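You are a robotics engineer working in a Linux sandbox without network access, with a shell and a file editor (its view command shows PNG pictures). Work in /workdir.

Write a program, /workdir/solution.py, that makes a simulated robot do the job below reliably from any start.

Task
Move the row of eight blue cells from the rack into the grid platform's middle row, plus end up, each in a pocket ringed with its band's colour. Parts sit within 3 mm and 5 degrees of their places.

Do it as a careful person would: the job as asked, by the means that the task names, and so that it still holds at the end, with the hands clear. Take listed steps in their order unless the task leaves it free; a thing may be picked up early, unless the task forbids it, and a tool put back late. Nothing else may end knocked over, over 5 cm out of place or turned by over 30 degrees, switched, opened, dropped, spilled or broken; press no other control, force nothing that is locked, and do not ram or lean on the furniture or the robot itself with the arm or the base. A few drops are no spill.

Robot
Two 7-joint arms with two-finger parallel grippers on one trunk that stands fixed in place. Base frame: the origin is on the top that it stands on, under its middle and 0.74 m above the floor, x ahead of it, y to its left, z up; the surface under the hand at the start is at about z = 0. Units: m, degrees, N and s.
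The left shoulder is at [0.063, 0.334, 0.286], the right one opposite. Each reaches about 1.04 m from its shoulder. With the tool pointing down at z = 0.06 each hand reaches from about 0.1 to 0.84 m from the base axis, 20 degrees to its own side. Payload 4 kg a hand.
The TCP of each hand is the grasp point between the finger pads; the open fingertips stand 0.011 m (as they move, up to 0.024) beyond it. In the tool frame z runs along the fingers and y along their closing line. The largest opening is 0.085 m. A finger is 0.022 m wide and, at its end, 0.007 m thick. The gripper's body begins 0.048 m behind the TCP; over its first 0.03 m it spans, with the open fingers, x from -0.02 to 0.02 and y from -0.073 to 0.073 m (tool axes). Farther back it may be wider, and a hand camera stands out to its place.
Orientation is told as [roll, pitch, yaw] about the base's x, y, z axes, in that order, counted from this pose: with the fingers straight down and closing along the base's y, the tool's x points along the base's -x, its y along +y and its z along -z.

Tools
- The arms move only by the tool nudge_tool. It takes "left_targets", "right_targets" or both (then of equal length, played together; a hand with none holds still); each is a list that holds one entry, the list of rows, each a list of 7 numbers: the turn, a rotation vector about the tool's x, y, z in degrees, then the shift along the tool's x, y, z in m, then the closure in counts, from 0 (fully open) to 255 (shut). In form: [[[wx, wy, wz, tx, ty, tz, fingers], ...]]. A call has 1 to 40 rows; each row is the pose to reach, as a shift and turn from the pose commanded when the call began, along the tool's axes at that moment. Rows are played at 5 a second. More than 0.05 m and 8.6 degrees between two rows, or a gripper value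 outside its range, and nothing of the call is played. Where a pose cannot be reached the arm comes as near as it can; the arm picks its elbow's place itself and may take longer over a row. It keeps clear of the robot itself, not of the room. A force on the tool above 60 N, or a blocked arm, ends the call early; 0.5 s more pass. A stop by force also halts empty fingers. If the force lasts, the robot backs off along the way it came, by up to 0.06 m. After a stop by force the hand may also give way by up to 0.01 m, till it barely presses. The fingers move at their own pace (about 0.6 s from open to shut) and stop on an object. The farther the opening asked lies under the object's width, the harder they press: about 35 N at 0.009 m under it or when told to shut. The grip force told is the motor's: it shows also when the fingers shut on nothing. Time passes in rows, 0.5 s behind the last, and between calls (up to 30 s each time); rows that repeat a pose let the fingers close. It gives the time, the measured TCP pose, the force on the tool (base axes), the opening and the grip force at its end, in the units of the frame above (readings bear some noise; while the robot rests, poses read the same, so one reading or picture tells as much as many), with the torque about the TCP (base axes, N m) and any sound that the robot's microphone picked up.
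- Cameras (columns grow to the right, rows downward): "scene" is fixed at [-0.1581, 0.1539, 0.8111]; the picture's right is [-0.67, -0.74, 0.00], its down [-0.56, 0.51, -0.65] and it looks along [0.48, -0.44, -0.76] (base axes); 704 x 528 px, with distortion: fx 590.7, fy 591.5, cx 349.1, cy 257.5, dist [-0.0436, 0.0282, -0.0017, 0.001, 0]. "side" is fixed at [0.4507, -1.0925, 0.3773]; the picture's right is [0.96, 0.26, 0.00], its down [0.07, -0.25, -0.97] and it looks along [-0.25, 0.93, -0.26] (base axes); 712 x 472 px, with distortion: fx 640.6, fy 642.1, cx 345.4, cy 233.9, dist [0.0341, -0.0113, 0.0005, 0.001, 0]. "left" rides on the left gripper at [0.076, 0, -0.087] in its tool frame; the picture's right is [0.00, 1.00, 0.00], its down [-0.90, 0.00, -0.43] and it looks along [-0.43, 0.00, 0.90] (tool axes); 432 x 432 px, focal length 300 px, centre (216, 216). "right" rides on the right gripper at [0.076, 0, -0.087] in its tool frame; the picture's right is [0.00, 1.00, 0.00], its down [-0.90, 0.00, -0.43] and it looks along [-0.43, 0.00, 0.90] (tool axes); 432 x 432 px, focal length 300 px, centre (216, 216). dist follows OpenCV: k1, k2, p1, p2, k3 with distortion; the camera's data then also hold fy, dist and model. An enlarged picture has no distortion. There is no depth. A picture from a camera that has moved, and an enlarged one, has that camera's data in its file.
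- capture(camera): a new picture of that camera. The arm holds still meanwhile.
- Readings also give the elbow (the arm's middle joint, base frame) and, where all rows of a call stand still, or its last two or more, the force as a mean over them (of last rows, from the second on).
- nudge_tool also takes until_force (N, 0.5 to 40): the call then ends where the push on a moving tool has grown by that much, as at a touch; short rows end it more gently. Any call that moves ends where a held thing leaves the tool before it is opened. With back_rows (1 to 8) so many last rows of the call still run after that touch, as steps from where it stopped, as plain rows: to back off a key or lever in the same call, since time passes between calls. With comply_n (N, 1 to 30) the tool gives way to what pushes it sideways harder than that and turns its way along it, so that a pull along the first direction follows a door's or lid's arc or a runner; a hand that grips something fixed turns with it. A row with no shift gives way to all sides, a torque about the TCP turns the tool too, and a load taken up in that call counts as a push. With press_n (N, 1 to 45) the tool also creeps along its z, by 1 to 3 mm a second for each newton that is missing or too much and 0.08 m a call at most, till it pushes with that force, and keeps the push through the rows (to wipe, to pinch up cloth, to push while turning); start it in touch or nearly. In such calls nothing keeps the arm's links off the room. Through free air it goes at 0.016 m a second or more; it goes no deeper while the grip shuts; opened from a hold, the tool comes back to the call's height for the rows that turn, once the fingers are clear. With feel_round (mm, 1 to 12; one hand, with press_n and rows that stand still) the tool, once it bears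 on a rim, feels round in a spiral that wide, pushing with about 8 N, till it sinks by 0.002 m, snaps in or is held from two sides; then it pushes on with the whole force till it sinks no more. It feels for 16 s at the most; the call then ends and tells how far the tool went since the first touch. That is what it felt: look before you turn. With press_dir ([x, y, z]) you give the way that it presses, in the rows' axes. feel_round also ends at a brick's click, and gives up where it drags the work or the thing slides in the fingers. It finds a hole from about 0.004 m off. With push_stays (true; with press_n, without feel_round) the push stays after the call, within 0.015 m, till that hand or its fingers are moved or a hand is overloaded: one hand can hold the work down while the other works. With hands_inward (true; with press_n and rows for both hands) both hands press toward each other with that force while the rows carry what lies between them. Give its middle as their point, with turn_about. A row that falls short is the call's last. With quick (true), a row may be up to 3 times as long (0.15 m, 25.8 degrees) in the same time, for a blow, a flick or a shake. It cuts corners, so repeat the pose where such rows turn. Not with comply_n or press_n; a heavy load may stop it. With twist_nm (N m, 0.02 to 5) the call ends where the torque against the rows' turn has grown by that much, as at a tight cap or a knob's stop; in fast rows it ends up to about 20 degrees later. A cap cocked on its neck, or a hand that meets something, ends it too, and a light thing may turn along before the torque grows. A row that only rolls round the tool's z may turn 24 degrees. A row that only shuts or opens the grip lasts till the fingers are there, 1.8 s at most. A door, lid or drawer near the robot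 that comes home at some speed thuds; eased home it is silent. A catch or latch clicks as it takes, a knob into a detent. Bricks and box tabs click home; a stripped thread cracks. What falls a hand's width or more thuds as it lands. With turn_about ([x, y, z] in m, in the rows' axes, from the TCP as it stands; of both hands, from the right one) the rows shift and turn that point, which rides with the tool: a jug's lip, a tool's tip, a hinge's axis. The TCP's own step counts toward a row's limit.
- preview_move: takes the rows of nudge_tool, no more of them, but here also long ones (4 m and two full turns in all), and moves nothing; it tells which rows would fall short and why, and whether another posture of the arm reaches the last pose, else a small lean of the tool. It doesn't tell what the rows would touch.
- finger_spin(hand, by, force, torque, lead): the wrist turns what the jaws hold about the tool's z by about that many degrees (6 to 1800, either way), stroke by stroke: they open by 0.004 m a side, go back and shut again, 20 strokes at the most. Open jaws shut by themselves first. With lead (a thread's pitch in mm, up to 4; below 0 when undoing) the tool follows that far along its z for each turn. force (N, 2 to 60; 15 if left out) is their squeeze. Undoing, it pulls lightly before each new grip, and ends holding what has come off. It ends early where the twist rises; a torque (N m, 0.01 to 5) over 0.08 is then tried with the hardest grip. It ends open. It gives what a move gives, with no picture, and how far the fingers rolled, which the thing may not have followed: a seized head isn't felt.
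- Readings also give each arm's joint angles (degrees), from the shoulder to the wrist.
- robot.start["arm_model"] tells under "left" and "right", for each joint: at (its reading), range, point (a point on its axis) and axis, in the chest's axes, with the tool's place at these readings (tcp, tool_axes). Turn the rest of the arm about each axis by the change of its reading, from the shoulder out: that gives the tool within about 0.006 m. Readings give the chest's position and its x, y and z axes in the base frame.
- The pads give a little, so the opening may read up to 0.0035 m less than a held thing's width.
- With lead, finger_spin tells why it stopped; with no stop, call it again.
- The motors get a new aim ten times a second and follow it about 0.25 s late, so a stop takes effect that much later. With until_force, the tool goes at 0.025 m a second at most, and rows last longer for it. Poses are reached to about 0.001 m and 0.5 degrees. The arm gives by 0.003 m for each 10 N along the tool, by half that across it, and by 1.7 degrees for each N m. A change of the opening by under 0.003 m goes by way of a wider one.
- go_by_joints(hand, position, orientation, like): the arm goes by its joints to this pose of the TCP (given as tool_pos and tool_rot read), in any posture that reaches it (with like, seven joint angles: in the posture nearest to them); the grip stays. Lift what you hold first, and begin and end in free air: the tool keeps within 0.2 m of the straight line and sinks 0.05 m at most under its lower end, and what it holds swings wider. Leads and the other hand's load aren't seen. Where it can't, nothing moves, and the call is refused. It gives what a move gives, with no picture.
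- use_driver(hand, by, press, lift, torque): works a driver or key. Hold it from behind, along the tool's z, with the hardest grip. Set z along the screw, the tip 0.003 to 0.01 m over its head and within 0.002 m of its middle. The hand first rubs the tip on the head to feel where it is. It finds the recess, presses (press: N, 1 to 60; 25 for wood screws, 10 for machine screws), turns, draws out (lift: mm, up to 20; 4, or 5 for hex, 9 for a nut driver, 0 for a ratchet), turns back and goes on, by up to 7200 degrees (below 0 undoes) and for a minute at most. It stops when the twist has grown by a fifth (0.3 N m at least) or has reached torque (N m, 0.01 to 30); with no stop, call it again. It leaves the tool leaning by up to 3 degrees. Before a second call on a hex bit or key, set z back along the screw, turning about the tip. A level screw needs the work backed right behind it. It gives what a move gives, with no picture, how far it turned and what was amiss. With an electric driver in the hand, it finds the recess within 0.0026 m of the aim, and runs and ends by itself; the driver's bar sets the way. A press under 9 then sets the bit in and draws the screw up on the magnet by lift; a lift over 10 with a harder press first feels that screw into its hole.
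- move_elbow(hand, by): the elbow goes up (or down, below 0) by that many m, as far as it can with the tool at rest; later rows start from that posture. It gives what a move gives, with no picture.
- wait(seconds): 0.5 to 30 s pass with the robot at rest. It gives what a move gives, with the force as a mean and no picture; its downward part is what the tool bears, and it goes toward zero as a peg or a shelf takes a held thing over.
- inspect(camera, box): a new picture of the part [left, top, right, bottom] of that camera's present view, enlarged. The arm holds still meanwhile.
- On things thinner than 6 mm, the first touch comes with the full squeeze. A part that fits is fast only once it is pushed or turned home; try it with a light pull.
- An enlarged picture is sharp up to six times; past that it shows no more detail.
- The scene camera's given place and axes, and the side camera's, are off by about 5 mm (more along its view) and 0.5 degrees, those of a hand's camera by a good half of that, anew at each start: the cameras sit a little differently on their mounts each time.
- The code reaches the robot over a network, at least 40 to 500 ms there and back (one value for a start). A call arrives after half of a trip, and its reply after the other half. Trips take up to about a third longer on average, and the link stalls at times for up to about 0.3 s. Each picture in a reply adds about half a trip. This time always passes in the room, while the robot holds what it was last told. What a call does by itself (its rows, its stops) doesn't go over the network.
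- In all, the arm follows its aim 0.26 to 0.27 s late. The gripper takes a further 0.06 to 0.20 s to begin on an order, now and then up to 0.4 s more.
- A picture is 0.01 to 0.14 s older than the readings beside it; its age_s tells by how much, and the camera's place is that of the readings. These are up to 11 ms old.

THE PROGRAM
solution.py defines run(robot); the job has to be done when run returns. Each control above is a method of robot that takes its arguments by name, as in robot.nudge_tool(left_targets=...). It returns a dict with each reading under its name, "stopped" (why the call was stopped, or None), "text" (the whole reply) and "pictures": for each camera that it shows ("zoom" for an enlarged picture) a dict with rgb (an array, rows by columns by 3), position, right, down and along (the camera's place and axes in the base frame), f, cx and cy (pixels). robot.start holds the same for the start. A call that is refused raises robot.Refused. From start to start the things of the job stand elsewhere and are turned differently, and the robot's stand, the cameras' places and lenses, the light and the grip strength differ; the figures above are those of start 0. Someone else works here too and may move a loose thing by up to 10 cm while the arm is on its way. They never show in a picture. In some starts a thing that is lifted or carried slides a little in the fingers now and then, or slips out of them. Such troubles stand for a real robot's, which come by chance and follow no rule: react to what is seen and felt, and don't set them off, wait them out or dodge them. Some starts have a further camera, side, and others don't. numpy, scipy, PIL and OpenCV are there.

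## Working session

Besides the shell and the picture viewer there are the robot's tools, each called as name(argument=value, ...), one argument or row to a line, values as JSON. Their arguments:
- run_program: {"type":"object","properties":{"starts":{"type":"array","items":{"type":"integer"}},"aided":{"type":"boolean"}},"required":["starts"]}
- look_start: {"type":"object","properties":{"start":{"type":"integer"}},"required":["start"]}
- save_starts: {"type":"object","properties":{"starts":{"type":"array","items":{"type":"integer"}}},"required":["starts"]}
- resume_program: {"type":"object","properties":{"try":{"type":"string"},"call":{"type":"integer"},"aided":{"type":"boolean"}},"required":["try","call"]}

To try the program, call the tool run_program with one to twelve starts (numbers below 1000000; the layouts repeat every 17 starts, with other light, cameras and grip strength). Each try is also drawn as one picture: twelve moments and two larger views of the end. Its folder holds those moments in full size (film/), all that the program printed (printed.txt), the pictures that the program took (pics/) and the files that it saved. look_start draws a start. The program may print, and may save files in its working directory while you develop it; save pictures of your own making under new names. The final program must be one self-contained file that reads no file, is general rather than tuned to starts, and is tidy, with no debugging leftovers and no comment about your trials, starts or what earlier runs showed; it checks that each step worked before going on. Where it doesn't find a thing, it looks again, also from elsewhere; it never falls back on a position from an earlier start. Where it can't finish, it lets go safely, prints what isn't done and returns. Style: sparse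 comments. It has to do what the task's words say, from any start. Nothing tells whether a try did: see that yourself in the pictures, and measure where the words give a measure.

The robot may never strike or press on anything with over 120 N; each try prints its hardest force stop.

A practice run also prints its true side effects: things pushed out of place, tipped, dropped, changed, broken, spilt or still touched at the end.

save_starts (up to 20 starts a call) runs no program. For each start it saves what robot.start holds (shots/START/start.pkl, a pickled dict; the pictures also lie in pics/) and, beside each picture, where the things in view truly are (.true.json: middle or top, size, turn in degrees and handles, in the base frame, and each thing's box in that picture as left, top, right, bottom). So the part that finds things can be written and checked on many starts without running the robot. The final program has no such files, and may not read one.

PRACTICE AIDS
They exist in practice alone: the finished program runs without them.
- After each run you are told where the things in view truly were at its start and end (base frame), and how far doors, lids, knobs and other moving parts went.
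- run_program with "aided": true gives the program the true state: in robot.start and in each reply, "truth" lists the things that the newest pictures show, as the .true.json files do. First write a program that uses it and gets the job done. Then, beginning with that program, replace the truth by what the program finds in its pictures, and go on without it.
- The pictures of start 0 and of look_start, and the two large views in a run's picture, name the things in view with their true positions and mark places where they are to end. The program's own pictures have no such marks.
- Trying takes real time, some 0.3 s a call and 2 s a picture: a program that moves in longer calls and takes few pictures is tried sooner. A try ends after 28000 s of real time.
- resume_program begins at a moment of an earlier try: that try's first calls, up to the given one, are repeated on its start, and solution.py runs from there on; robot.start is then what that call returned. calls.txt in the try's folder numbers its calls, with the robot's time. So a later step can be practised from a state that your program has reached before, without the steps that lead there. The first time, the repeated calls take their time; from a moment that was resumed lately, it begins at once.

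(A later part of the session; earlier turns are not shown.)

```bash
cd /workdir && wc -l src/*.py && cat src/a_base.py src/b_arm.py
```

```text
  163 src/a_base.py
  132 src/b_arm.py
  225 src/c_view.py
  216 src/d_cells.py
  317 src/e_plan.py
  401 src/f_job.py
 1454 total
"""Puts the eight banded cells, plus end up, into the pockets of the grid platform ringed with their colours.

The platform, rack and cells are found by fitting their shapes to the pictures. Each grasp is planned against
that model and checked from close by, and each cell is measured in the fingers against its ring before it goes in.
"""
import heapq
from copy import copy
from dataclasses import dataclass
from functools import cached_property, lru_cache
from itertools import islice

import cv2
import numpy as np
from scipy.ndimage import gaussian_filter1d
from scipy.optimize import least_squares
from scipy.spatial.transform import Rotation

COLOURS = ("red", "yellow", "green", "white")  # in the order of the leaflet's steps
WHITE, BLUE, BRIGHT = 3, 4, 5  # layers of View.tints
CELL_R, CELL_L = 0.016, 0.070
DISC_R, DISC, BAND = 0.0141, 0.032, (0.0104, 0.0248)  # the coloured plus face and band, from the cell's middle
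PITCH, RING_R = 0.044, 0.0214
FLOOR_Z, GRID_Z, RACK_Z = 0.012, 0.0322, 0.040
BLOCK_HALF, RACK_HALF = np.array([0.178, 0.067]), np.array([0.188, 0.034])
WRIST, UPPER_ARM, FOREARM = 0.3095, 0.4208, 0.3143
FULL_OPEN = 0.085
UP = np.array([0.0, 0.0, 1.0])


def unit(v):
    return v / np.maximum(np.linalg.norm(v, axis=-1, keepdims=True), 1e-9)


def turn(vector):
    return Rotation.from_rotvec(vector).as_matrix()


def turn_of(matrix):
    return Rotation.from_matrix(matrix).as_rotvec()


def turn_between(a, b):
    """The shortest rotation vector that takes direction a to direction b."""
    axis = np.cross(a, b)
    size = np.linalg.norm(axis)
    return (axis / size if size > 1e-9 else square_to(a)[0]) * np.arctan2(size, a @ b)


def angle(a, b):
    return np.degrees(np.arccos(np.clip((a * b).sum(-1), -1, 1)))


def heading(yaw):
    return np.stack([np.cos(yaw), np.sin(yaw), np.zeros_like(yaw)], -1)


def square_to(axis):
    """Two directions square to the axis; the first is level."""
    first = unit(np.cross(UP + [1e-4, 0, 0], axis))
    return first, np.cross(axis, first)


def downward(yaw):
    """The tool pointing straight down, with its camera towards yaw."""
    return turn(UP * yaw) @ np.diag([1.0, -1.0, -1.0])


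@dataclass(eq=False)
class Pose:
    p: np.ndarray
    R: np.ndarray

    def to_base(self, points):
        return points @ self.R.T + self.p

    def to_local(self, points):
        return (points - self.p) @ self.R

    def shifted(self, by):
        return Pose(self.p + by, self.R)

    def carried(self, cell, goal):
        """This pose, moved along with a cell that goes to the goal by the least turn."""
        R = turn(turn_between(cell.axis, goal.axis))
        return Pose(goal.centre + R @ (self.p - cell.centre), R @ self.R)


@dataclass(eq=False)
class Cell:
    centre: np.ndarray
    axis: np.ndarray  # towards the plus end
    colour: str

    @property
    def foot(self):
        return self.centre - self.axis * CELL_L / 2

    @property
    def half_height(self):
        return CELL_L / 2 * abs(self.axis[2]) + CELL_R * np.hypot(*self.axis[:2])

    def to_base(self, pose):
        return Cell(pose.to_base(self.centre), pose.R @ self.axis, self.colour)

    def to_local(self, pose):
        return Cell(pose.to_local(self.centre), self.axis @ pose.R, self.colour)


def turned_by(a, b):
    return np.degrees(np.linalg.norm(turn_of(a.R @ b.R.T)))


def near(a, b, metres, degrees):
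    return np.linalg.norm(a.p - b.p) < metres and turned_by(a, b) < degrees


def on_cylinder(stations, radius, angles):
    return np.array([[s, radius * np.cos(a), radius * np.sin(a)] for s in stations for a in np.radians(angles)])


def cell_points(cell, margin=0.0):
    rims = on_cylinder(np.linspace(-CELL_L / 2 - margin, CELL_L / 2, 5), CELL_R + margin, range(0, 360, 30))
    return cell.centre + rims @ np.array([cell.axis, *square_to(cell.axis)])


def level_pose(x, y, yaw):
    return Pose(np.array([x, y, 0.0]), turn(UP * yaw))


def row_places(z):
    """The middles of a row of eight holes, in the frame of the platform or the rack."""
    return np.array([[(i - 3.5) * PITCH, 0.0, z] for i in range(8)])


def fingertip(opening):
    """How far the fingertips stand beyond the TCP; they swing on a link."""
    return np.sqrt(0.0575 ** 2 - (opening / 2 - 0.0057) ** 2) - 0.033


def finger_boxes(opening):
    """Boxes round both fingers, as (low, high) corners in the tool frame."""
    tip, pad = fingertip(opening), opening / 2
    one = [((-0.011, pad, tip - 0.012), (0.011, pad + 0.008, tip)),
           ((-0.011, pad, tip - 0.038), (0.011, pad + 0.014, tip - 0.012)),
           ((-0.014, pad, tip - 0.060), (0.014, pad + 0.033, tip - 0.038)),
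           ((-0.020, pad + 0.004, -0.048), (0.020, min(pad + 0.042, 0.073), tip - 0.048))]
    return one + [((lo[0], -hi[1], lo[2]), (hi[0], -lo[1], hi[2])) for lo, hi in one]


PALM = ((-0.020, -0.073, -0.090), (0.020, 0.073, -0.048))
HAND_BOXES = (((-0.038, -0.040, -0.142), (0.038, 0.040, -0.080)),
              ((0.040, -0.014, -0.125), (0.100, 0.014, -0.081)),
              ((0.030, -0.047, -0.165), (0.078, 0.047, -0.142)),
              ((-0.060, -0.020, -0.125), (-0.038, 0.020, -0.083)))


def corners(box):
    lo, hi = box
    return np.array([[x, y, z] for x in (lo[0], hi[0]) for y in (lo[1], hi[1]) for z in (lo[2], hi[2])])


def slab_top(pose, half, z):
    return pose.to_base(np.array([[i * half[0], j * half[1], z] for i in (-1, 1) for j in (-1, 1)]))


# ---------------------------------------------------------------- the arms

def straight(start, goal, step=0.045):
    """Poses along a line, without the first."""
    spin = turn_of(goal.R @ start.R.T)
    count = int(np.ceil(max(np.linalg.norm(goal.p - start.p) / step, turned_by(start, goal) / 8.2, 1e-6)))
    return [Pose(start.p + (goal.p - start.p) * t, turn(spin * t) @ start.R) for t in np.arange(1, count + 1) / count]


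class Arm:
    def __init__(self, robot, side):
        self.robot, self.side = robot, side
        model, chest = robot.start["arm_model"][side], np.array(robot.start["chest position"])
        self.zero = np.radians(model["at"])
        self.points, self.axes = np.array(model["point"]) + chest, unit(np.array(model["axis"]))
        self.home = Pose(np.array(model["tcp"]) + chest, np.array(model["tool_axes"]).T)
        self.shoulder = np.array([*self.points[0, :2], self.points[1, 2]])
        self.spin_sign = -np.sign(self.axes[6] @ self.home.R[:, 2])
        self.reading = robot.start
        self.opening = FULL_OPEN

    @property
    def pose(self):
        rpy = Rotation.from_euler("xyz", self.reading[self.side + "_tool_rot"], degrees=True)
        return Pose(np.array(self.reading[self.side + "_tool_pos"]), rpy.as_matrix() @ np.diag([-1.0, 1.0, -1.0]))

    @property
    def joints(self):
        return np.array(self.reading[self.side + "_joint angles"])

    @property
    def width(self):
        return self.reading[self.side + "_gripper_width"]

    def forward(self, joints):
        """The tool's pose and each joint's point and axis."""
        pose, points, axes = Pose(np.zeros(3), np.eye(3)), [], []
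        steps = turn(self.axes * (np.radians(joints) - self.zero)[:, None])
        for point, axis, step in zip(self.points, self.axes, steps):
            points.append(pose.to_base(point))
            axes.append(pose.R @ axis)
            pose = Pose(pose.to_base(point - step @ point), pose.R @ step)
        return Pose(pose.to_base(self.home.p), pose.R @ self.home.R), np.array(points), np.array(axes)

    def slack(self, p, R):
        """Degrees to spare before a limit or a straight wrist, with the elbow up. Takes stacks of poses."""
        along = R[..., 2]
        reach = p - WRIST * along - self.shoulder
        length, out = np.linalg.norm(reach, axis=-1, keepdims=True), unit(reach)
        cosine = (length[..., 0] ** 2 - UPPER_ARM ** 2 - FOREARM ** 2) / (2 * UPPER_ARM * FOREARM)
        bend = np.degrees(np.arccos(np.clip(cosine, -1, 1)))
        ahead = (length ** 2 + UPPER_ARM ** 2 - FOREARM ** 2) / (2 * length)
        rise = np.sqrt(np.maximum(UPPER_ARM ** 2 - ahead ** 2, 0))
        forearm = unit(reach - ahead * out - rise * unit(UP - out * out[..., 2:]))
        wrist = angle(forearm, along)
        outer = unit(forearm - along * (forearm * along).sum(-1, keepdims=True))
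        twist = angle(np.cross(outer, along), unit(np.cross(out, -UP)))
        return np.min([2 * (142 - bend), bend - 35, wrist - 12, 112 - wrist, 100 - twist,
                       (160 - angle(outer, R[..., 0])) / 2], axis=0)

    def polar(self, pose):
        """The wrist's bearing and distance from the shoulder, the TCP's height, and the tool's lean and spin."""
        reach = pose.p - WRIST * pose.R[:, 2] - self.shoulder
        bearing = np.arctan2(reach[1], reach[0])
        local = turn(-UP * bearing) @ pose.R
        lean = turn_between(-UP, local[:, 2])
        flat = turn(-lean) @ local
        return np.array([bearing, np.hypot(*reach[:2]), pose.p[2], *lean[:2], np.arctan2(flat[1, 0], flat[0, 0])])

    def from_polar(self, values):
        bearing, radius, z, lean_x, lean_y, spin = values
        R = turn(UP * bearing) @ turn([lean_x, lean_y, 0]) @ downward(spin)
        p = self.shoulder + radius * heading(bearing) + WRIST * R[:, 2]
        return Pose(np.array([p[0], p[1], z]), R)

    def swing(self, start, goal, last_joint):
        """Poses on an arc round the shoulder, spinning the way that keeps the last joint off its stop."""
        a, b = self.polar(start), self.polar(goal)
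        a[5] += 2 * np.pi * np.round((self.spin_sign * np.radians(last_joint) - a[5]) / (2 * np.pi))
        fine = [self.from_polar(a + (b - a) * t) for t in np.linspace(0, 1, 9)]
        count = int(8 * max(max(np.linalg.norm(u.p - v.p) / 0.04, turned_by(u, v) / 8) for u, v in zip(fine, fine[1:]))) + 1
        return [self.from_polar(a + (b - a) * t) for t in np.arange(1, count + 1) / count]

    def rows(self, poses):
        here, closure = self.pose, round(255 * (1 - self.opening / FULL_OPEN))
        rows = [[*np.degrees(turn_of(here.R.T @ pose.R)).tolist(), *here.to_local(pose.p).tolist(), closure]
                for pose in poses]
        return {self.side + "_targets": [rows]}

    def can_pass(self, poses):
        rows = self.rows(poses[::-int(np.ceil(len(poses) / 40))][::-1])
        try:
            return self.side + " hand would fall short" not in self.robot.preview_move(**rows)
        except self.robot.Refused:
            return False

    def play(self, poses, **options):
        """Moves through the poses. False if the move was stopped or fell short."""
        while poses:
            way = [self.pose]
            while poses and len(way) < 30 and turned_by(way[0], poses[0]) < 170:
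                way, poses = way + straight(way[-1], poses[0]), poses[1:]
            self.reading = self.robot.nudge_tool(**self.rows(way[1:]), **options)
            if self.reading["stopped"] or not near(self.pose, way[-1], 0.008, 5):
                return False
        return True

    def grip(self, opening):
        self.opening = opening
        self.play([self.pose])

    def rest(self, seconds):
        self.reading = self.robot.wait(seconds=seconds)

    def elbow_swivel(self):
        """Degrees by which the elbow has swung out of the upright plane through shoulder and wrist."""
        points = self.forward(self.joints)[1]
        out, elbow = unit(points[5] - self.shoulder), points[3] - self.shoulder
        return angle(unit(elbow - out * (elbow @ out)), unit(UP - out * out[2]))

    def go_elbow_up(self, goal):
        bearing, *_, spin = self.polar(goal)
        like = [np.degrees(bearing) * self.axes[0, 2], 20, 0, 90, 0, 70, np.degrees(spin) * self.spin_sign]
        rpy = Rotation.from_matrix(goal.R @ np.diag([-1.0, 1.0, -1.0])).as_euler("xyz", degrees=True)
        try:
            self.reading = self.robot.go_by_joints(hand=self.side, position=goal.p.tolist(),
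                                                   orientation=rpy.tolist(), like=[float(v) for v in like])
        except self.robot.Refused:
            return False
        return not self.reading["stopped"]
```

```bash
cd /workdir && cat src/c_view.py
```

```text
# ---------------------------------------------------------------- pictures

def balanced(rgb):
    """The picture without its colour cast, taking the near-grey pixels as grey."""
    pixels = rgb[::3, ::3].reshape(-1, 3) + 1
    tint = pixels / pixels.mean(1, keepdims=True)
    grey = (np.ptp(tint, axis=1) < 0.3) & (pixels.mean(1) > 50) & (pixels.max(1) < 250)
    return rgb / np.median(tint[grey], axis=0) if grey.sum() > 500 else rgb


@lru_cache(32)
def mounted(given, *correction):
    return Pose(given.to_base(np.array(correction[:3])), given.R @ turn(correction[3:]))


class View:
    """A picture with its camera. mount is that camera's correction (shift and turn), shared by its pictures."""

    def __init__(self, picture, mount, arm=None):
        self.rgb, self.mount = balanced(np.asarray(picture["rgb"], np.float32)), mount
        axes = np.array([picture["right"], picture["down"], picture["along"]], float).T
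        self.given = Pose(np.array(picture["position"], float), turn(turn_of(axes)))
        self.focal = np.array([picture["f"], picture.get("fy", picture["f"])])
        self.centre = np.array([picture["cx"], picture["cy"]]) - 0.5
        self.dist = np.array(picture.get("dist", np.zeros(5)), float)
        self.free = np.ones(self.rgb.shape[:2], np.float32)
        if arm:
            self.tool = arm.pose
            for box in finger_boxes(arm.width) + [((-0.02, -0.073, -0.07), (0.02, 0.073, -0.055))]:
                self.paint(self.free, self.tool.to_base(corners(box)), 0.0)

    @property
    def pose(self):
        return mounted(self.given, *self.mount)

    def paint(self, image, points, value):
        if self.pose.to_local(points)[:, 2].max() > 0.03:
            cv2.fillConvexPoly(image, cv2.convexHull(np.int32(np.round(self.project(points)))), value)

    def without(self, cells):
        """The view with the cells left out, as far as they stand above the platform."""
        view = copy(self)
        view.free = self.free.copy()
        for cell in cells:
            view.paint(view.free, np.maximum(cell_points(cell, 0.001), (-9, -9, GRID_Z)), 0.0)
        return view

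    def between_fingers(self):
        """The view in the tool frame, for what is held, which the fingers don't hide."""
        view = copy(self)
        view.given = Pose(self.tool.to_local(self.given.p), self.tool.R.T @ self.given.R)
        view.free = np.ones_like(self.free)
        return view

    @cached_property
    def tints(self):
        """How much each pixel looks like each of COLOURS, like a cell's blue, and like a white face in full light."""
        r, g, b = np.moveaxis(self.rgb, 2, 0)
        total = r + g + b
        chroma = (r - (g + b) / 2 + 0.866j * (g - b)) / (total + 40)
        strong = ramp(np.abs(chroma), 0.05, 0.11)
        red, yellow, green, blue = (strong * ramp(-np.abs(np.angle(chroma * np.exp(-1j * hue))), -0.52, -0.3)
                                    for hue in np.radians([-5, 45, 137, 225]))
        light = total / np.percentile(total, 65)
        white, bright = (1 - strong) * ramp(light, 0.3, 0.55), (1 - strong) * ramp(light, 0.8, 1.25)
        return np.float32(np.stack([red, yellow, green, white, blue, bright], -1))

    @cached_property
    def head_and_body(self):
        r, g, b = np.moveaxis(self.rgb, 2, 0)
        return r + g - b, b - (r + g) / 2

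    def project(self, points):
        local = self.pose.to_local(points)
        xy = local[..., :2] / np.maximum(local[..., 2:], 1e-3)
        if self.dist.any():
            k1, k2, p1, p2, k3 = self.dist
            xy = np.clip(xy, -1.5, 1.5)
            x, y, r = xy[..., 0], xy[..., 1], (xy ** 2).sum(-1)
            gain = 1 + r * (k1 + r * (k2 + r * k3))
            xy = np.stack([x * gain + 2 * p1 * x * y + p2 * (r + 2 * x * x),
                           y * gain + p1 * (r + 2 * y * y) + 2 * p2 * x * y], -1)
        return np.clip(xy * self.focal + self.centre, -5000, 5000)

    def at_height(self, pixels, z):
        pose, xy = self.pose, (pixels - self.centre) / self.focal
        rays = np.concatenate([xy, np.ones_like(xy[..., :1])], -1) @ pose.R.T
        return pose.p + rays * ((z - pose.p[2]) / np.minimum(rays[..., 2], -1e-3))[..., None]

    def pixels_per_metre(self, point):
        return self.focal[0] / np.maximum(self.pose.to_local(point)[..., 2], 0.02)


def sample(image, pixels):
    """The image at a two-dimensional array of pixel places; zero outside it."""
    return cv2.remap(image, np.asarray(pixels, np.float32), None, cv2.INTER_LINEAR)


def ramp(value, low, high):
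    return np.clip((value - low) / (high - low), 0, 1)


def find_edges(view, image, points, beyond, reach, least):
    """Looks from each model point towards the one beyond it for where the image falls most steeply.

    Returns which were found, their pixels, and the directions searched.
    """
    pixels = view.project(points)
    normals = unit(view.project(beyond) - pixels)
    steps = np.arange(-reach - 1, reach + 1.01, 0.5)
    line = pixels[:, None] + steps[None, :, None] * normals[:, None]
    fall = -gaussian_filter1d(sample(image, line), 1.5, axis=1, order=1, mode="nearest") * 2
    best = (fall * (1 - 0.5 * (steps / (reach + 1)) ** 2))[:, 1:-1].argmax(1) + 1
    before, peak, after = (fall[np.arange(len(best)), best + k] for k in (-1, 0, 1))
    offset = steps[best] + np.clip(0.25 * (before - after) / np.minimum(before - 2 * peak + after, -1e-6), -0.5, 0.5)
    found = (peak > least) & (np.abs(offset) < reach) & (sample(view.free, line).min(1) > 0.5)
    return found, (pixels + offset[:, None] * normals)[found], normals[found]


# ---------------------------------------------------------------- the platform and the rack

MAP_STEP = 0.002


def plan_view(view, z, middle, half):
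    """The picture as seen from straight above, true to scale at height z, and where it is valid."""
    offsets = np.arange(-half, half + 1e-9, MAP_STEP)
    x, y = np.meshgrid(middle[0] + offsets, middle[1] + offsets)
    pixels = view.project(np.stack([x, y, np.full_like(x, z)], -1))
    return sample(view.rgb, pixels), sample(view.free, pixels) > 0.99


def circle_mean(image, inner, outer):
    size = int(outer / MAP_STEP) + 1
    radius = np.hypot(*np.mgrid[-size:size + 1, -size:size + 1]) * MAP_STEP
    kernel = ramp(radius, inner - 0.001, inner + 0.001) * ramp(-radius, -outer - 0.001, -outer + 0.001)
    return cv2.filter2D(image, -1, np.float32(kernel / kernel.sum()))


def ring_marks(rgb):
    """High where a thin bright ring lies on a dark ground."""
    value = np.log(rgb.max(2) + 15)
    line = np.minimum(value - cv2.morphologyEx(value, cv2.MORPH_OPEN, np.ones((5, 5))), 0.6)
    return circle_mean(line, 0.0185, 0.021) - circle_mean(line, 0.025, 0.032)


def hole_marks(rgb):
    """High where a round hole lies in a pale ground."""
    value = rgb.min(2)
    pale = value / (cv2.dilate(value, np.ones((25, 25))) + 10)
    rim, hole = circle_mean(pale, 0.0195, 0.022), circle_mean(pale, -1, 0.015)
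    return 0.35 * np.tanh((rim - hole) / 0.35) * ramp(rim, 0.55, 0.8)


def find_row(views, marks, z, middle, half, penalty=None):
    """The level pose of the best row of eight marks, and their mean strength."""
    total = seen = 0
    for view in views:
        rgb, valid = plan_view(view, z, middle, half)
        valid = circle_mean(np.float32(valid), -1, 0.03) > 0.98
        total, seen = total + marks(rgb) * valid, seen + valid
    strength = np.float32(total / np.maximum(seen, 1))
    size, best = strength.shape[0], (-np.inf, None)
    padded = np.pad(strength, 80)
    offsets = np.arange(size) * MAP_STEP - half
    places = np.stack([*np.meshgrid(middle[0] + offsets, middle[1] + offsets), np.zeros((size, size))], -1)
    barred = np.float32(penalty(places)) if penalty else 0
    for yaw in np.radians(np.arange(0, 180, 1.0)):
        shifts = np.int32(np.round(row_places(0)[:, :1] * heading(yaw)[:2] / MAP_STEP)) + 80
        score = sum(padded[j:j + size, i:i + size] for i, j in shifts) / 8 - barred
        j, i = np.unravel_index(score.argmax(), score.shape)
        if score[j, i] > best[0]:
            best = score[j, i], level_pose(middle[0] + offsets[i], middle[1] + offsets[j], yaw)
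    return best[1], best[0]


def find_rack(views, grid):
    def penalty(places):
        local = np.abs(grid.to_local(places))
        return (local[..., 1] < 0.09) + 0.5 * local[..., 0]

    return find_row(views, hole_marks, RACK_Z, grid.p, 0.42, penalty)[0]


def fit_platform(views, grid, calibrate=False, reaches=(0.006, 0.004, 0.0025, 0.0015)):
    """Fits the platform to the rings' outer edges, and with it either the camera's mount or the platform's height.

    Returns its pose and the number of edge points that agree with it.
    """
    around = heading(np.radians([a for a in range(0, 360, 10) if 20 < a % 180 < 160]))
    rims, beyond = ((row_places(GRID_Z)[:, None] + r * around).reshape(-1, 3) for r in (RING_R, RING_R + 0.001))
    mount, first = views[0].mount, grid
    x = np.r_[0, 0, 0, mount] if calibrate else np.zeros(4)
    leeway = [0.01, 0.01, 0.02] + [0.003] * 3 + [0.006] * 3 if calibrate else [reaches[0] / 2] * 2 + [0.005, 0.0005]

    def apply(x):
        if calibrate:
            mount[:] = x[3:]
        return Pose(first.p + [x[0], x[1], 0 if calibrate else x[3]], first.R @ turn(UP * x[2]))

    def misses(x, edges):
        pose = apply(x)
        rows = [((view.project(pose.to_base(rims[found])) - pixels) * normals).sum(1)
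                for view, (found, pixels, normals) in zip(views, edges)]
        return np.concatenate(rows + [x / leeway])

    for reach in reaches:
        edges = [find_edges(view, np.log(view.rgb.max(2) + 20), grid.to_base(rims), grid.to_base(beyond),
                            max(1.5, reach * view.pixels_per_metre(grid.p)), 0.1) for view in views]
        fit = least_squares(misses, x, args=(edges,), loss="cauchy", f_scale=400 * reach, x_scale=1e-3)
        x, grid = fit.x, apply(fit.x)
    return Pose(grid.p * [1, 1, 0], grid.R), int((np.abs(fit.fun[:-len(x)]) < 1).sum())


def ring_colours(views, grid):
    """The colour of each ring, as a share of votes for each of COLOURS."""
    rings = row_places(GRID_Z)[:, None] + (RING_R - 0.0016) * heading(np.radians(np.arange(0, 360, 10)))
    votes = np.zeros((8, 4))
    for view in views:
        pixels = view.project(grid.to_base(rings))
        votes += (sample(view.tints[..., :4].copy(), pixels) * sample(view.free, pixels)[..., None]).sum(1)
    votes[:, 3] /= 2
    return votes / (votes.sum(1, keepdims=True) + 5)
```

```bash
cd /workdir && cat src/d_cells.py
```

```text
# ---------------------------------------------------------------- finding cells

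def facing(view, centres, axes):
    """Cosine and sine between the axes and the way to the camera, and the directions to the near side and flank."""
    to = unit(view.pose.p - centres)
    cosine = (to * axes).sum(-1, keepdims=True)
    front = unit(to - cosine * axes + 1e-6)
    return cosine, np.sqrt(np.maximum(1 - cosine ** 2, 0)), front, np.cross(axes, front)


BODY_PROBES = on_cylinder((-0.028, -0.016, -0.005, 0.005, 0.0283), CELL_R, (-40, 0, 40))
BAND_PROBES = on_cylinder((0.014, 0.0215), CELL_R, (-45, 0, 45))
DISC_PROBES = on_cylinder((DISC,), 0.0105, range(0, 360, 60))
FLANK_PROBES = on_cylinder((-0.018, 0.003, 0.025), CELL_R + 0.005, (-90, 90))


def cover(view, slabs=(), cells=()):
    """For each pixel, the height under which a point would be hidden by the fingers, the slabs or the cells."""
    heights = np.full(view.free.shape, -1, np.float32)
    for top in slabs:
        view.paint(heights, top, top[0, 2])
    for cell in cells:
        view.paint(heights, cell_points(cell, 0.002), 9)
    return np.where(view.free > 0.5, heights, 9)


def look_up(view, heights, points):
    """The points' pixel indices, and whether the camera sees them."""
    pixels = np.int32(view.project(points) + 0.5)
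    inside = np.clip(pixels, 0, np.array(heights.shape[::-1]) - 1)
    index = inside[..., 1], inside[..., 0]
    return index, (points[..., 2] > heights[index]) & (pixels == inside).all(-1)


def cell_scores(views, covers, centres, axes):
    """How well a cell at each pose explains the pictures, for each of COLOURS; about 0.8 for a true one."""
    probes = np.vstack([BODY_PROBES, BAND_PROBES, DISC_PROBES, FLANK_PROBES])
    cuts = np.cumsum([len(BODY_PROBES), len(BAND_PROBES), len(DISC_PROBES)])
    sums, weights = np.zeros((3, len(centres), 5)), np.zeros((3, len(centres), 1))
    for view, heights in zip(views, covers):
        cosine, sine, front, flank = facing(view, centres, axes)
        end = axes * (CELL_L / 2 + 0.005 * sine) - front * (CELL_R + 0.005) * cosine
        offsets = np.concatenate([probes @ np.stack([axes, front, flank], 1), end[:, None], -end[:, None]], 1)
        index, seen = look_up(view, heights, centres[:, None] + offsets)
        body, band, disc, outside = np.split(view.tints[index] * seen[..., None], cuts, 1)
        disc[..., WHITE] = disc[..., BRIGHT]
        for part, weight, tints, count in zip((0, 1, 1, 2), (sine ** 2, sine, np.maximum(cosine, 0), 1),
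                                              (body, band, disc, outside), np.split(seen, cuts, 1)):
            sums[part] += weight * tints.sum(1)[:, :5]
            weights[part] += weight * count.sum(1, keepdims=True)
    body, head, outside = sums / (weights + [[[0.6]], [[1.5]], [[2.0]]])
    return np.sqrt(body[:, [BLUE]] * head[:, :4]) - 0.6 * (outside[:, [BLUE]] + outside[:, :4] * [1, 1, 1, 0])


def likely_poses(views, covers, places):
    """Standing, leaning and lying poses whose body would be where the pictures show blue."""
    def leaning(tilt, count):
        return UP * np.cos(np.radians(tilt)) + heading(np.arange(count) * 2 * np.pi / count) * np.sin(np.radians(tilt))

    centres, axes = [], []
    for z, directions in ((0.016, leaning(90, 16)), (0.035, np.vstack([UP, -UP, leaning(58, 8)])),
                          (0.047, np.vstack([UP, -UP, leaning(28, 8), leaning(90, 12)])), (0.067, UP[None])):
        level = places + UP * z
        for axis in directions:
            blue = count = 0
            for view, heights in zip(views, covers):
                front = facing(view, level, axis)[2]
                index, seen = look_up(view, heights, level - 0.006 * axis + CELL_R * front)
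                blue, count = blue + seen * view.tints[(*index, BLUE)], count + seen
            centres.append(level[blue > 0.35 * count + 0.1])
            axes.append(np.tile(axis, (len(centres[-1]), 1)))
    return np.concatenate(centres), np.concatenate(axes)


def polish(views, covers, centres, axes, colours):
    """Improves each pose by a random search. Returns the cells and their scores, the best first."""
    rng = np.random.default_rng(0)
    for spread in (1, 1, 0.7, 0.5, 0.3):
        noise = spread * rng.normal(size=(2, 30, 1, 3)) * (np.arange(30) > 0)[:, None, None]
        centres, axes = centres + 0.0025 * noise[0], unit(axes + 0.07 * noise[1])
        scores = cell_scores(views, covers, centres.reshape(-1, 3), axes.reshape(-1, 3))[:, colours]
        scores = scores.reshape(30, -1, len(colours))
        best = scores.max(2).argmax(0), np.arange(scores.shape[1])
        centres, axes, scores = centres[best], axes[best], scores[best]
    return [(Cell(centres[k], axes[k], COLOURS[colours[scores[k].argmax()]]), scores[k].max())
            for k in np.argsort(-scores.max(1))]


def find_cells(views, slabs, places, known=()):
    """The cells over these places, other than the known ones. White comes last, as much else is white too."""
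    found = []
    covers = [cover(view, slabs, known) for view in views]
    centres, axes = likely_poses(views, covers, places)
    scores = np.concatenate([cell_scores(views, covers, centres[i:i + 4000], axes[i:i + 4000])
                             for i in range(0, len(centres) + 1, 4000)])
    for colours in ([0, 1, 2], [WHITE]):
        pool = np.flatnonzero(scores[:, colours].max(1) > 0.25)
        for _ in range(16):
            score = cell_scores(views, covers, centres[pool], axes[pool])[:, colours].max(1)
            pool = pool[np.argsort(-score)[:(score > 0.3).sum()]]
            if not len(pool):
                break
            close = pool[np.linalg.norm(centres[pool] - centres[pool[0]], axis=1) < 0.025]
            rivals = close[np.sort(np.unique(axes[close], axis=0, return_index=True)[1])[:8]]
            fits = [(*fit_cell(views, covers, cell, (0.004, 0.003, 0.002)), score)
                    for cell, score in polish(views, covers, centres[rivals], axes[rivals], colours)[:3]]
            cell, agreement, score = max(fits, key=lambda fit: fit[1] + fit[2])
            if score > 0.5 and agreement > 0.5 and cell.centre[2] > cell.half_height - 0.008:
                found.append(cell)
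                covers = [cover(view, slabs, [*known, *found]) for view in views]
            pool = pool[np.linalg.norm(centres[pool] - centres[pool[0]], axis=1) > 0.012]
    return found


def cell_outline(view, cell):
    """Points on the edges that face the camera, and points just beyond them, along (axis, near side, flank).

    The first pair bounds the coloured parts, the second pair the blue body.
    """
    cosine, sine = (float(v[0]) for v in facing(view, cell.centre, cell.axis)[:2])
    edge = np.degrees(np.arccos(min(CELL_R / (np.linalg.norm(view.pose.p - cell.centre) * max(sine, 1e-3)), 1)))
    step, head, body = 0.0005, [], []
    if cosine > 0.1:
        head.append([on_cylinder([DISC], r, range(0, 360, 15)) for r in (DISC_R, DISC_R + step)])
    if sine > 0.3:
        arc = np.linspace(-0.7 * edge, 0.7 * edge, 7)
        head += [[on_cylinder([s], CELL_R, arc) for s in pair]
                 for pair in ((BAND[0], BAND[0] - step), (BAND[1], BAND[1] + step))]
        body.append([on_cylinder(np.linspace(-0.032, 0.006, 10), r, (-edge, edge)) for r in (CELL_R, CELL_R + step)])
        foot = arc if (view.pose.p - cell.foot) @ cell.axis > 0 else arc + 180
        body.append([on_cylinder([s], CELL_R, foot) for s in (-CELL_L / 2 - step, -CELL_L / 2 - 2 * step)])
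    return [np.concatenate(part, 1) if part else np.zeros((2, 0, 3)) for part in (head, body)]


def fit_cell(views, covers, cell, reaches, leeway=(0.01, 0.01, 0.01, 0.3, 0.3)):
    """Fits the cell to its edges. Returns it and the share of the edge points in view that agree."""
    first, x = cell, np.zeros(5)
    shifts, swings = np.diag(leeway[:3]), np.array(square_to(cell.axis)) * np.array(leeway[3:])[:, None]
    for reach in reaches:
        slopes, misses, visible = [np.zeros((0, 5))], [np.zeros(0)], 0
        for view, heights in zip(views, covers):
            scale = view.pixels_per_metre(cell.centre)
            frame = np.array([cell.axis, *facing(view, cell.centre, cell.axis)[2:]])
            for image, least, spread, pair in zip(view.head_and_body, (5, 2.5), (1, 1.4), cell_outline(view, cell)):
                pair = cell.centre + pair @ frame
                points, beyond = pair[:, look_up(view, heights, pair[0])[1]]
                if not len(points):
                    continue
                visible += len(points)
                found, pixels, normals = find_edges(view, image, points, beyond, max(1.5, reach * scale), least)
                points, normals = points[found], normals / (spread * (0.6 + 1e-4 * scale))
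                moves = [*shifts, *(np.cross(np.cross(cell.axis, swing), points - cell.centre) for swing in swings)]
                miss = ((view.project(points) - pixels) * normals).sum(1)
                slopes.append(np.stack([(((view.project(points + 1e-3 * move) - pixels) * normals).sum(1) - miss) * 1e3
                                        for move in moves], 1))
                misses.append(miss - slopes[-1] @ x)
        slopes, misses = np.concatenate(slopes), np.concatenate(misses)
        for tolerance in np.geomspace(max(1, reach / 0.0007), 1, 6):
            weighted = slopes.T / (1 + ((slopes @ x + misses) / tolerance) ** 2)
            x = -np.linalg.solve(weighted @ slopes + np.eye(5), weighted @ misses)
        cell = Cell(first.centre + x[:3] @ shifts, unit(first.axis + x[3:] @ swings), first.colour)
    return cell, (np.abs(slopes @ x + misses) < 1.2).sum() / (visible + 5)


def settled(cell):
    """The cell made to stand or lie exactly, where it nearly does."""
    cell, tilt = copy(cell), angle(cell.axis, UP)
    if abs(tilt - 90) > 83:
        cell.axis = UP * np.sign(cell.axis[2])
    elif abs(tilt - 90) < 7:
        cell.axis = unit(cell.axis * [1, 1, 0])
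    if cell.centre[2] < cell.half_height + 0.004:
        cell.centre = np.array([*cell.centre[:2], cell.half_height])
    return cell


def cell_at(views, covers, guess, reaches, leeway):
    """The cell close to the guess, or None if the pictures don't show it there."""
    cell, agreement = fit_cell(views, covers, guess, reaches, leeway)
    score = cell_scores(views, covers, cell.centre[None], cell.axis[None])[0, COLOURS.index(cell.colour)]
    _trace("      cell_at", cell.colour, np.round(cell.centre * 1e3, 1), np.round(cell.axis, 3), "moved", np.round((cell.centre - guess.centre) * 1e3, 1), "%.2f %.2f" % (agreement, score))
    return cell if agreement > 0.35 and score > 0.4 else None


def is_seated(views, covers, seat):
    cell = cell_at(views, covers, seat, (0.003, 0.002), (0.0007, 0.0007, 0.004, 0.02, 0.02))
    return cell is not None and np.linalg.norm(cell.centre - seat.centre) < 0.003


def stray_blue(view, cells, place, grid):
    """The area of blue near the place, and short of the leaflet, that none of these cells accounts for."""
    free = view.free.copy()
    for cell in cells:
        view.paint(free, cell_points(cell, 0.004), 0.0)
    blue = cv2.erode(view.tints[..., BLUE] * free, np.ones((7, 7))) > 0.6
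    points = view.at_height(np.argwhere(blue)[:, ::-1], 0.04)
    points = points[(np.linalg.norm((points - place)[:, :2], axis=1) < 0.13) & (grid.to_local(points)[:, 1] < 0.07)]
    return (view.pixels_per_metre(points) ** -2.0).sum()


def find_held(view, held):
    """The cell in the fingers, in the tool frame, wherever it has slid or tipped; None if it isn't seen."""
    views = [view.between_fingers()]
    covers = [cover(views[0])]
    z, tip, x = (v.reshape(-1, 1) for v in np.mgrid[-0.016:0.029:0.004, -1.2:1.21:0.06, -0.03:0.031:0.002])
    axes, centres = turn(tip * [0, 1, 0]) @ held.axis, held.centre + x * [1, 0, 0] + z * UP
    scores = cell_scores(views, covers, centres, axes)[:, COLOURS.index(held.colour)].reshape(12, -1)
    best = scores.argmax(1) + np.arange(12) * scores.shape[1]
    fits = [fit_cell(views, covers, guess, (0.004, 0.003, 0.002, 0.001), (0.005, 0.002, 0.005, 0.01, 0.15))
            for guess in [held] + [Cell(centres[k], axes[k], held.colour) for k in best]]
    cell, agreement = max(fits, key=lambda fit: fit[1] - 2 * np.linalg.norm(fit[0].foot - held.foot))
    _trace("      held", np.round(cell.centre * 1e3, 1), "tip %.1f" % np.degrees(np.arctan2(-cell.axis[0], -cell.axis[2])), "moved", np.round((cell.centre - held.centre) * 1e3, 1), "%.2f" % agreement)
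    cell.agreement = agreement
    return cell if agreement > 0.5 else None
```

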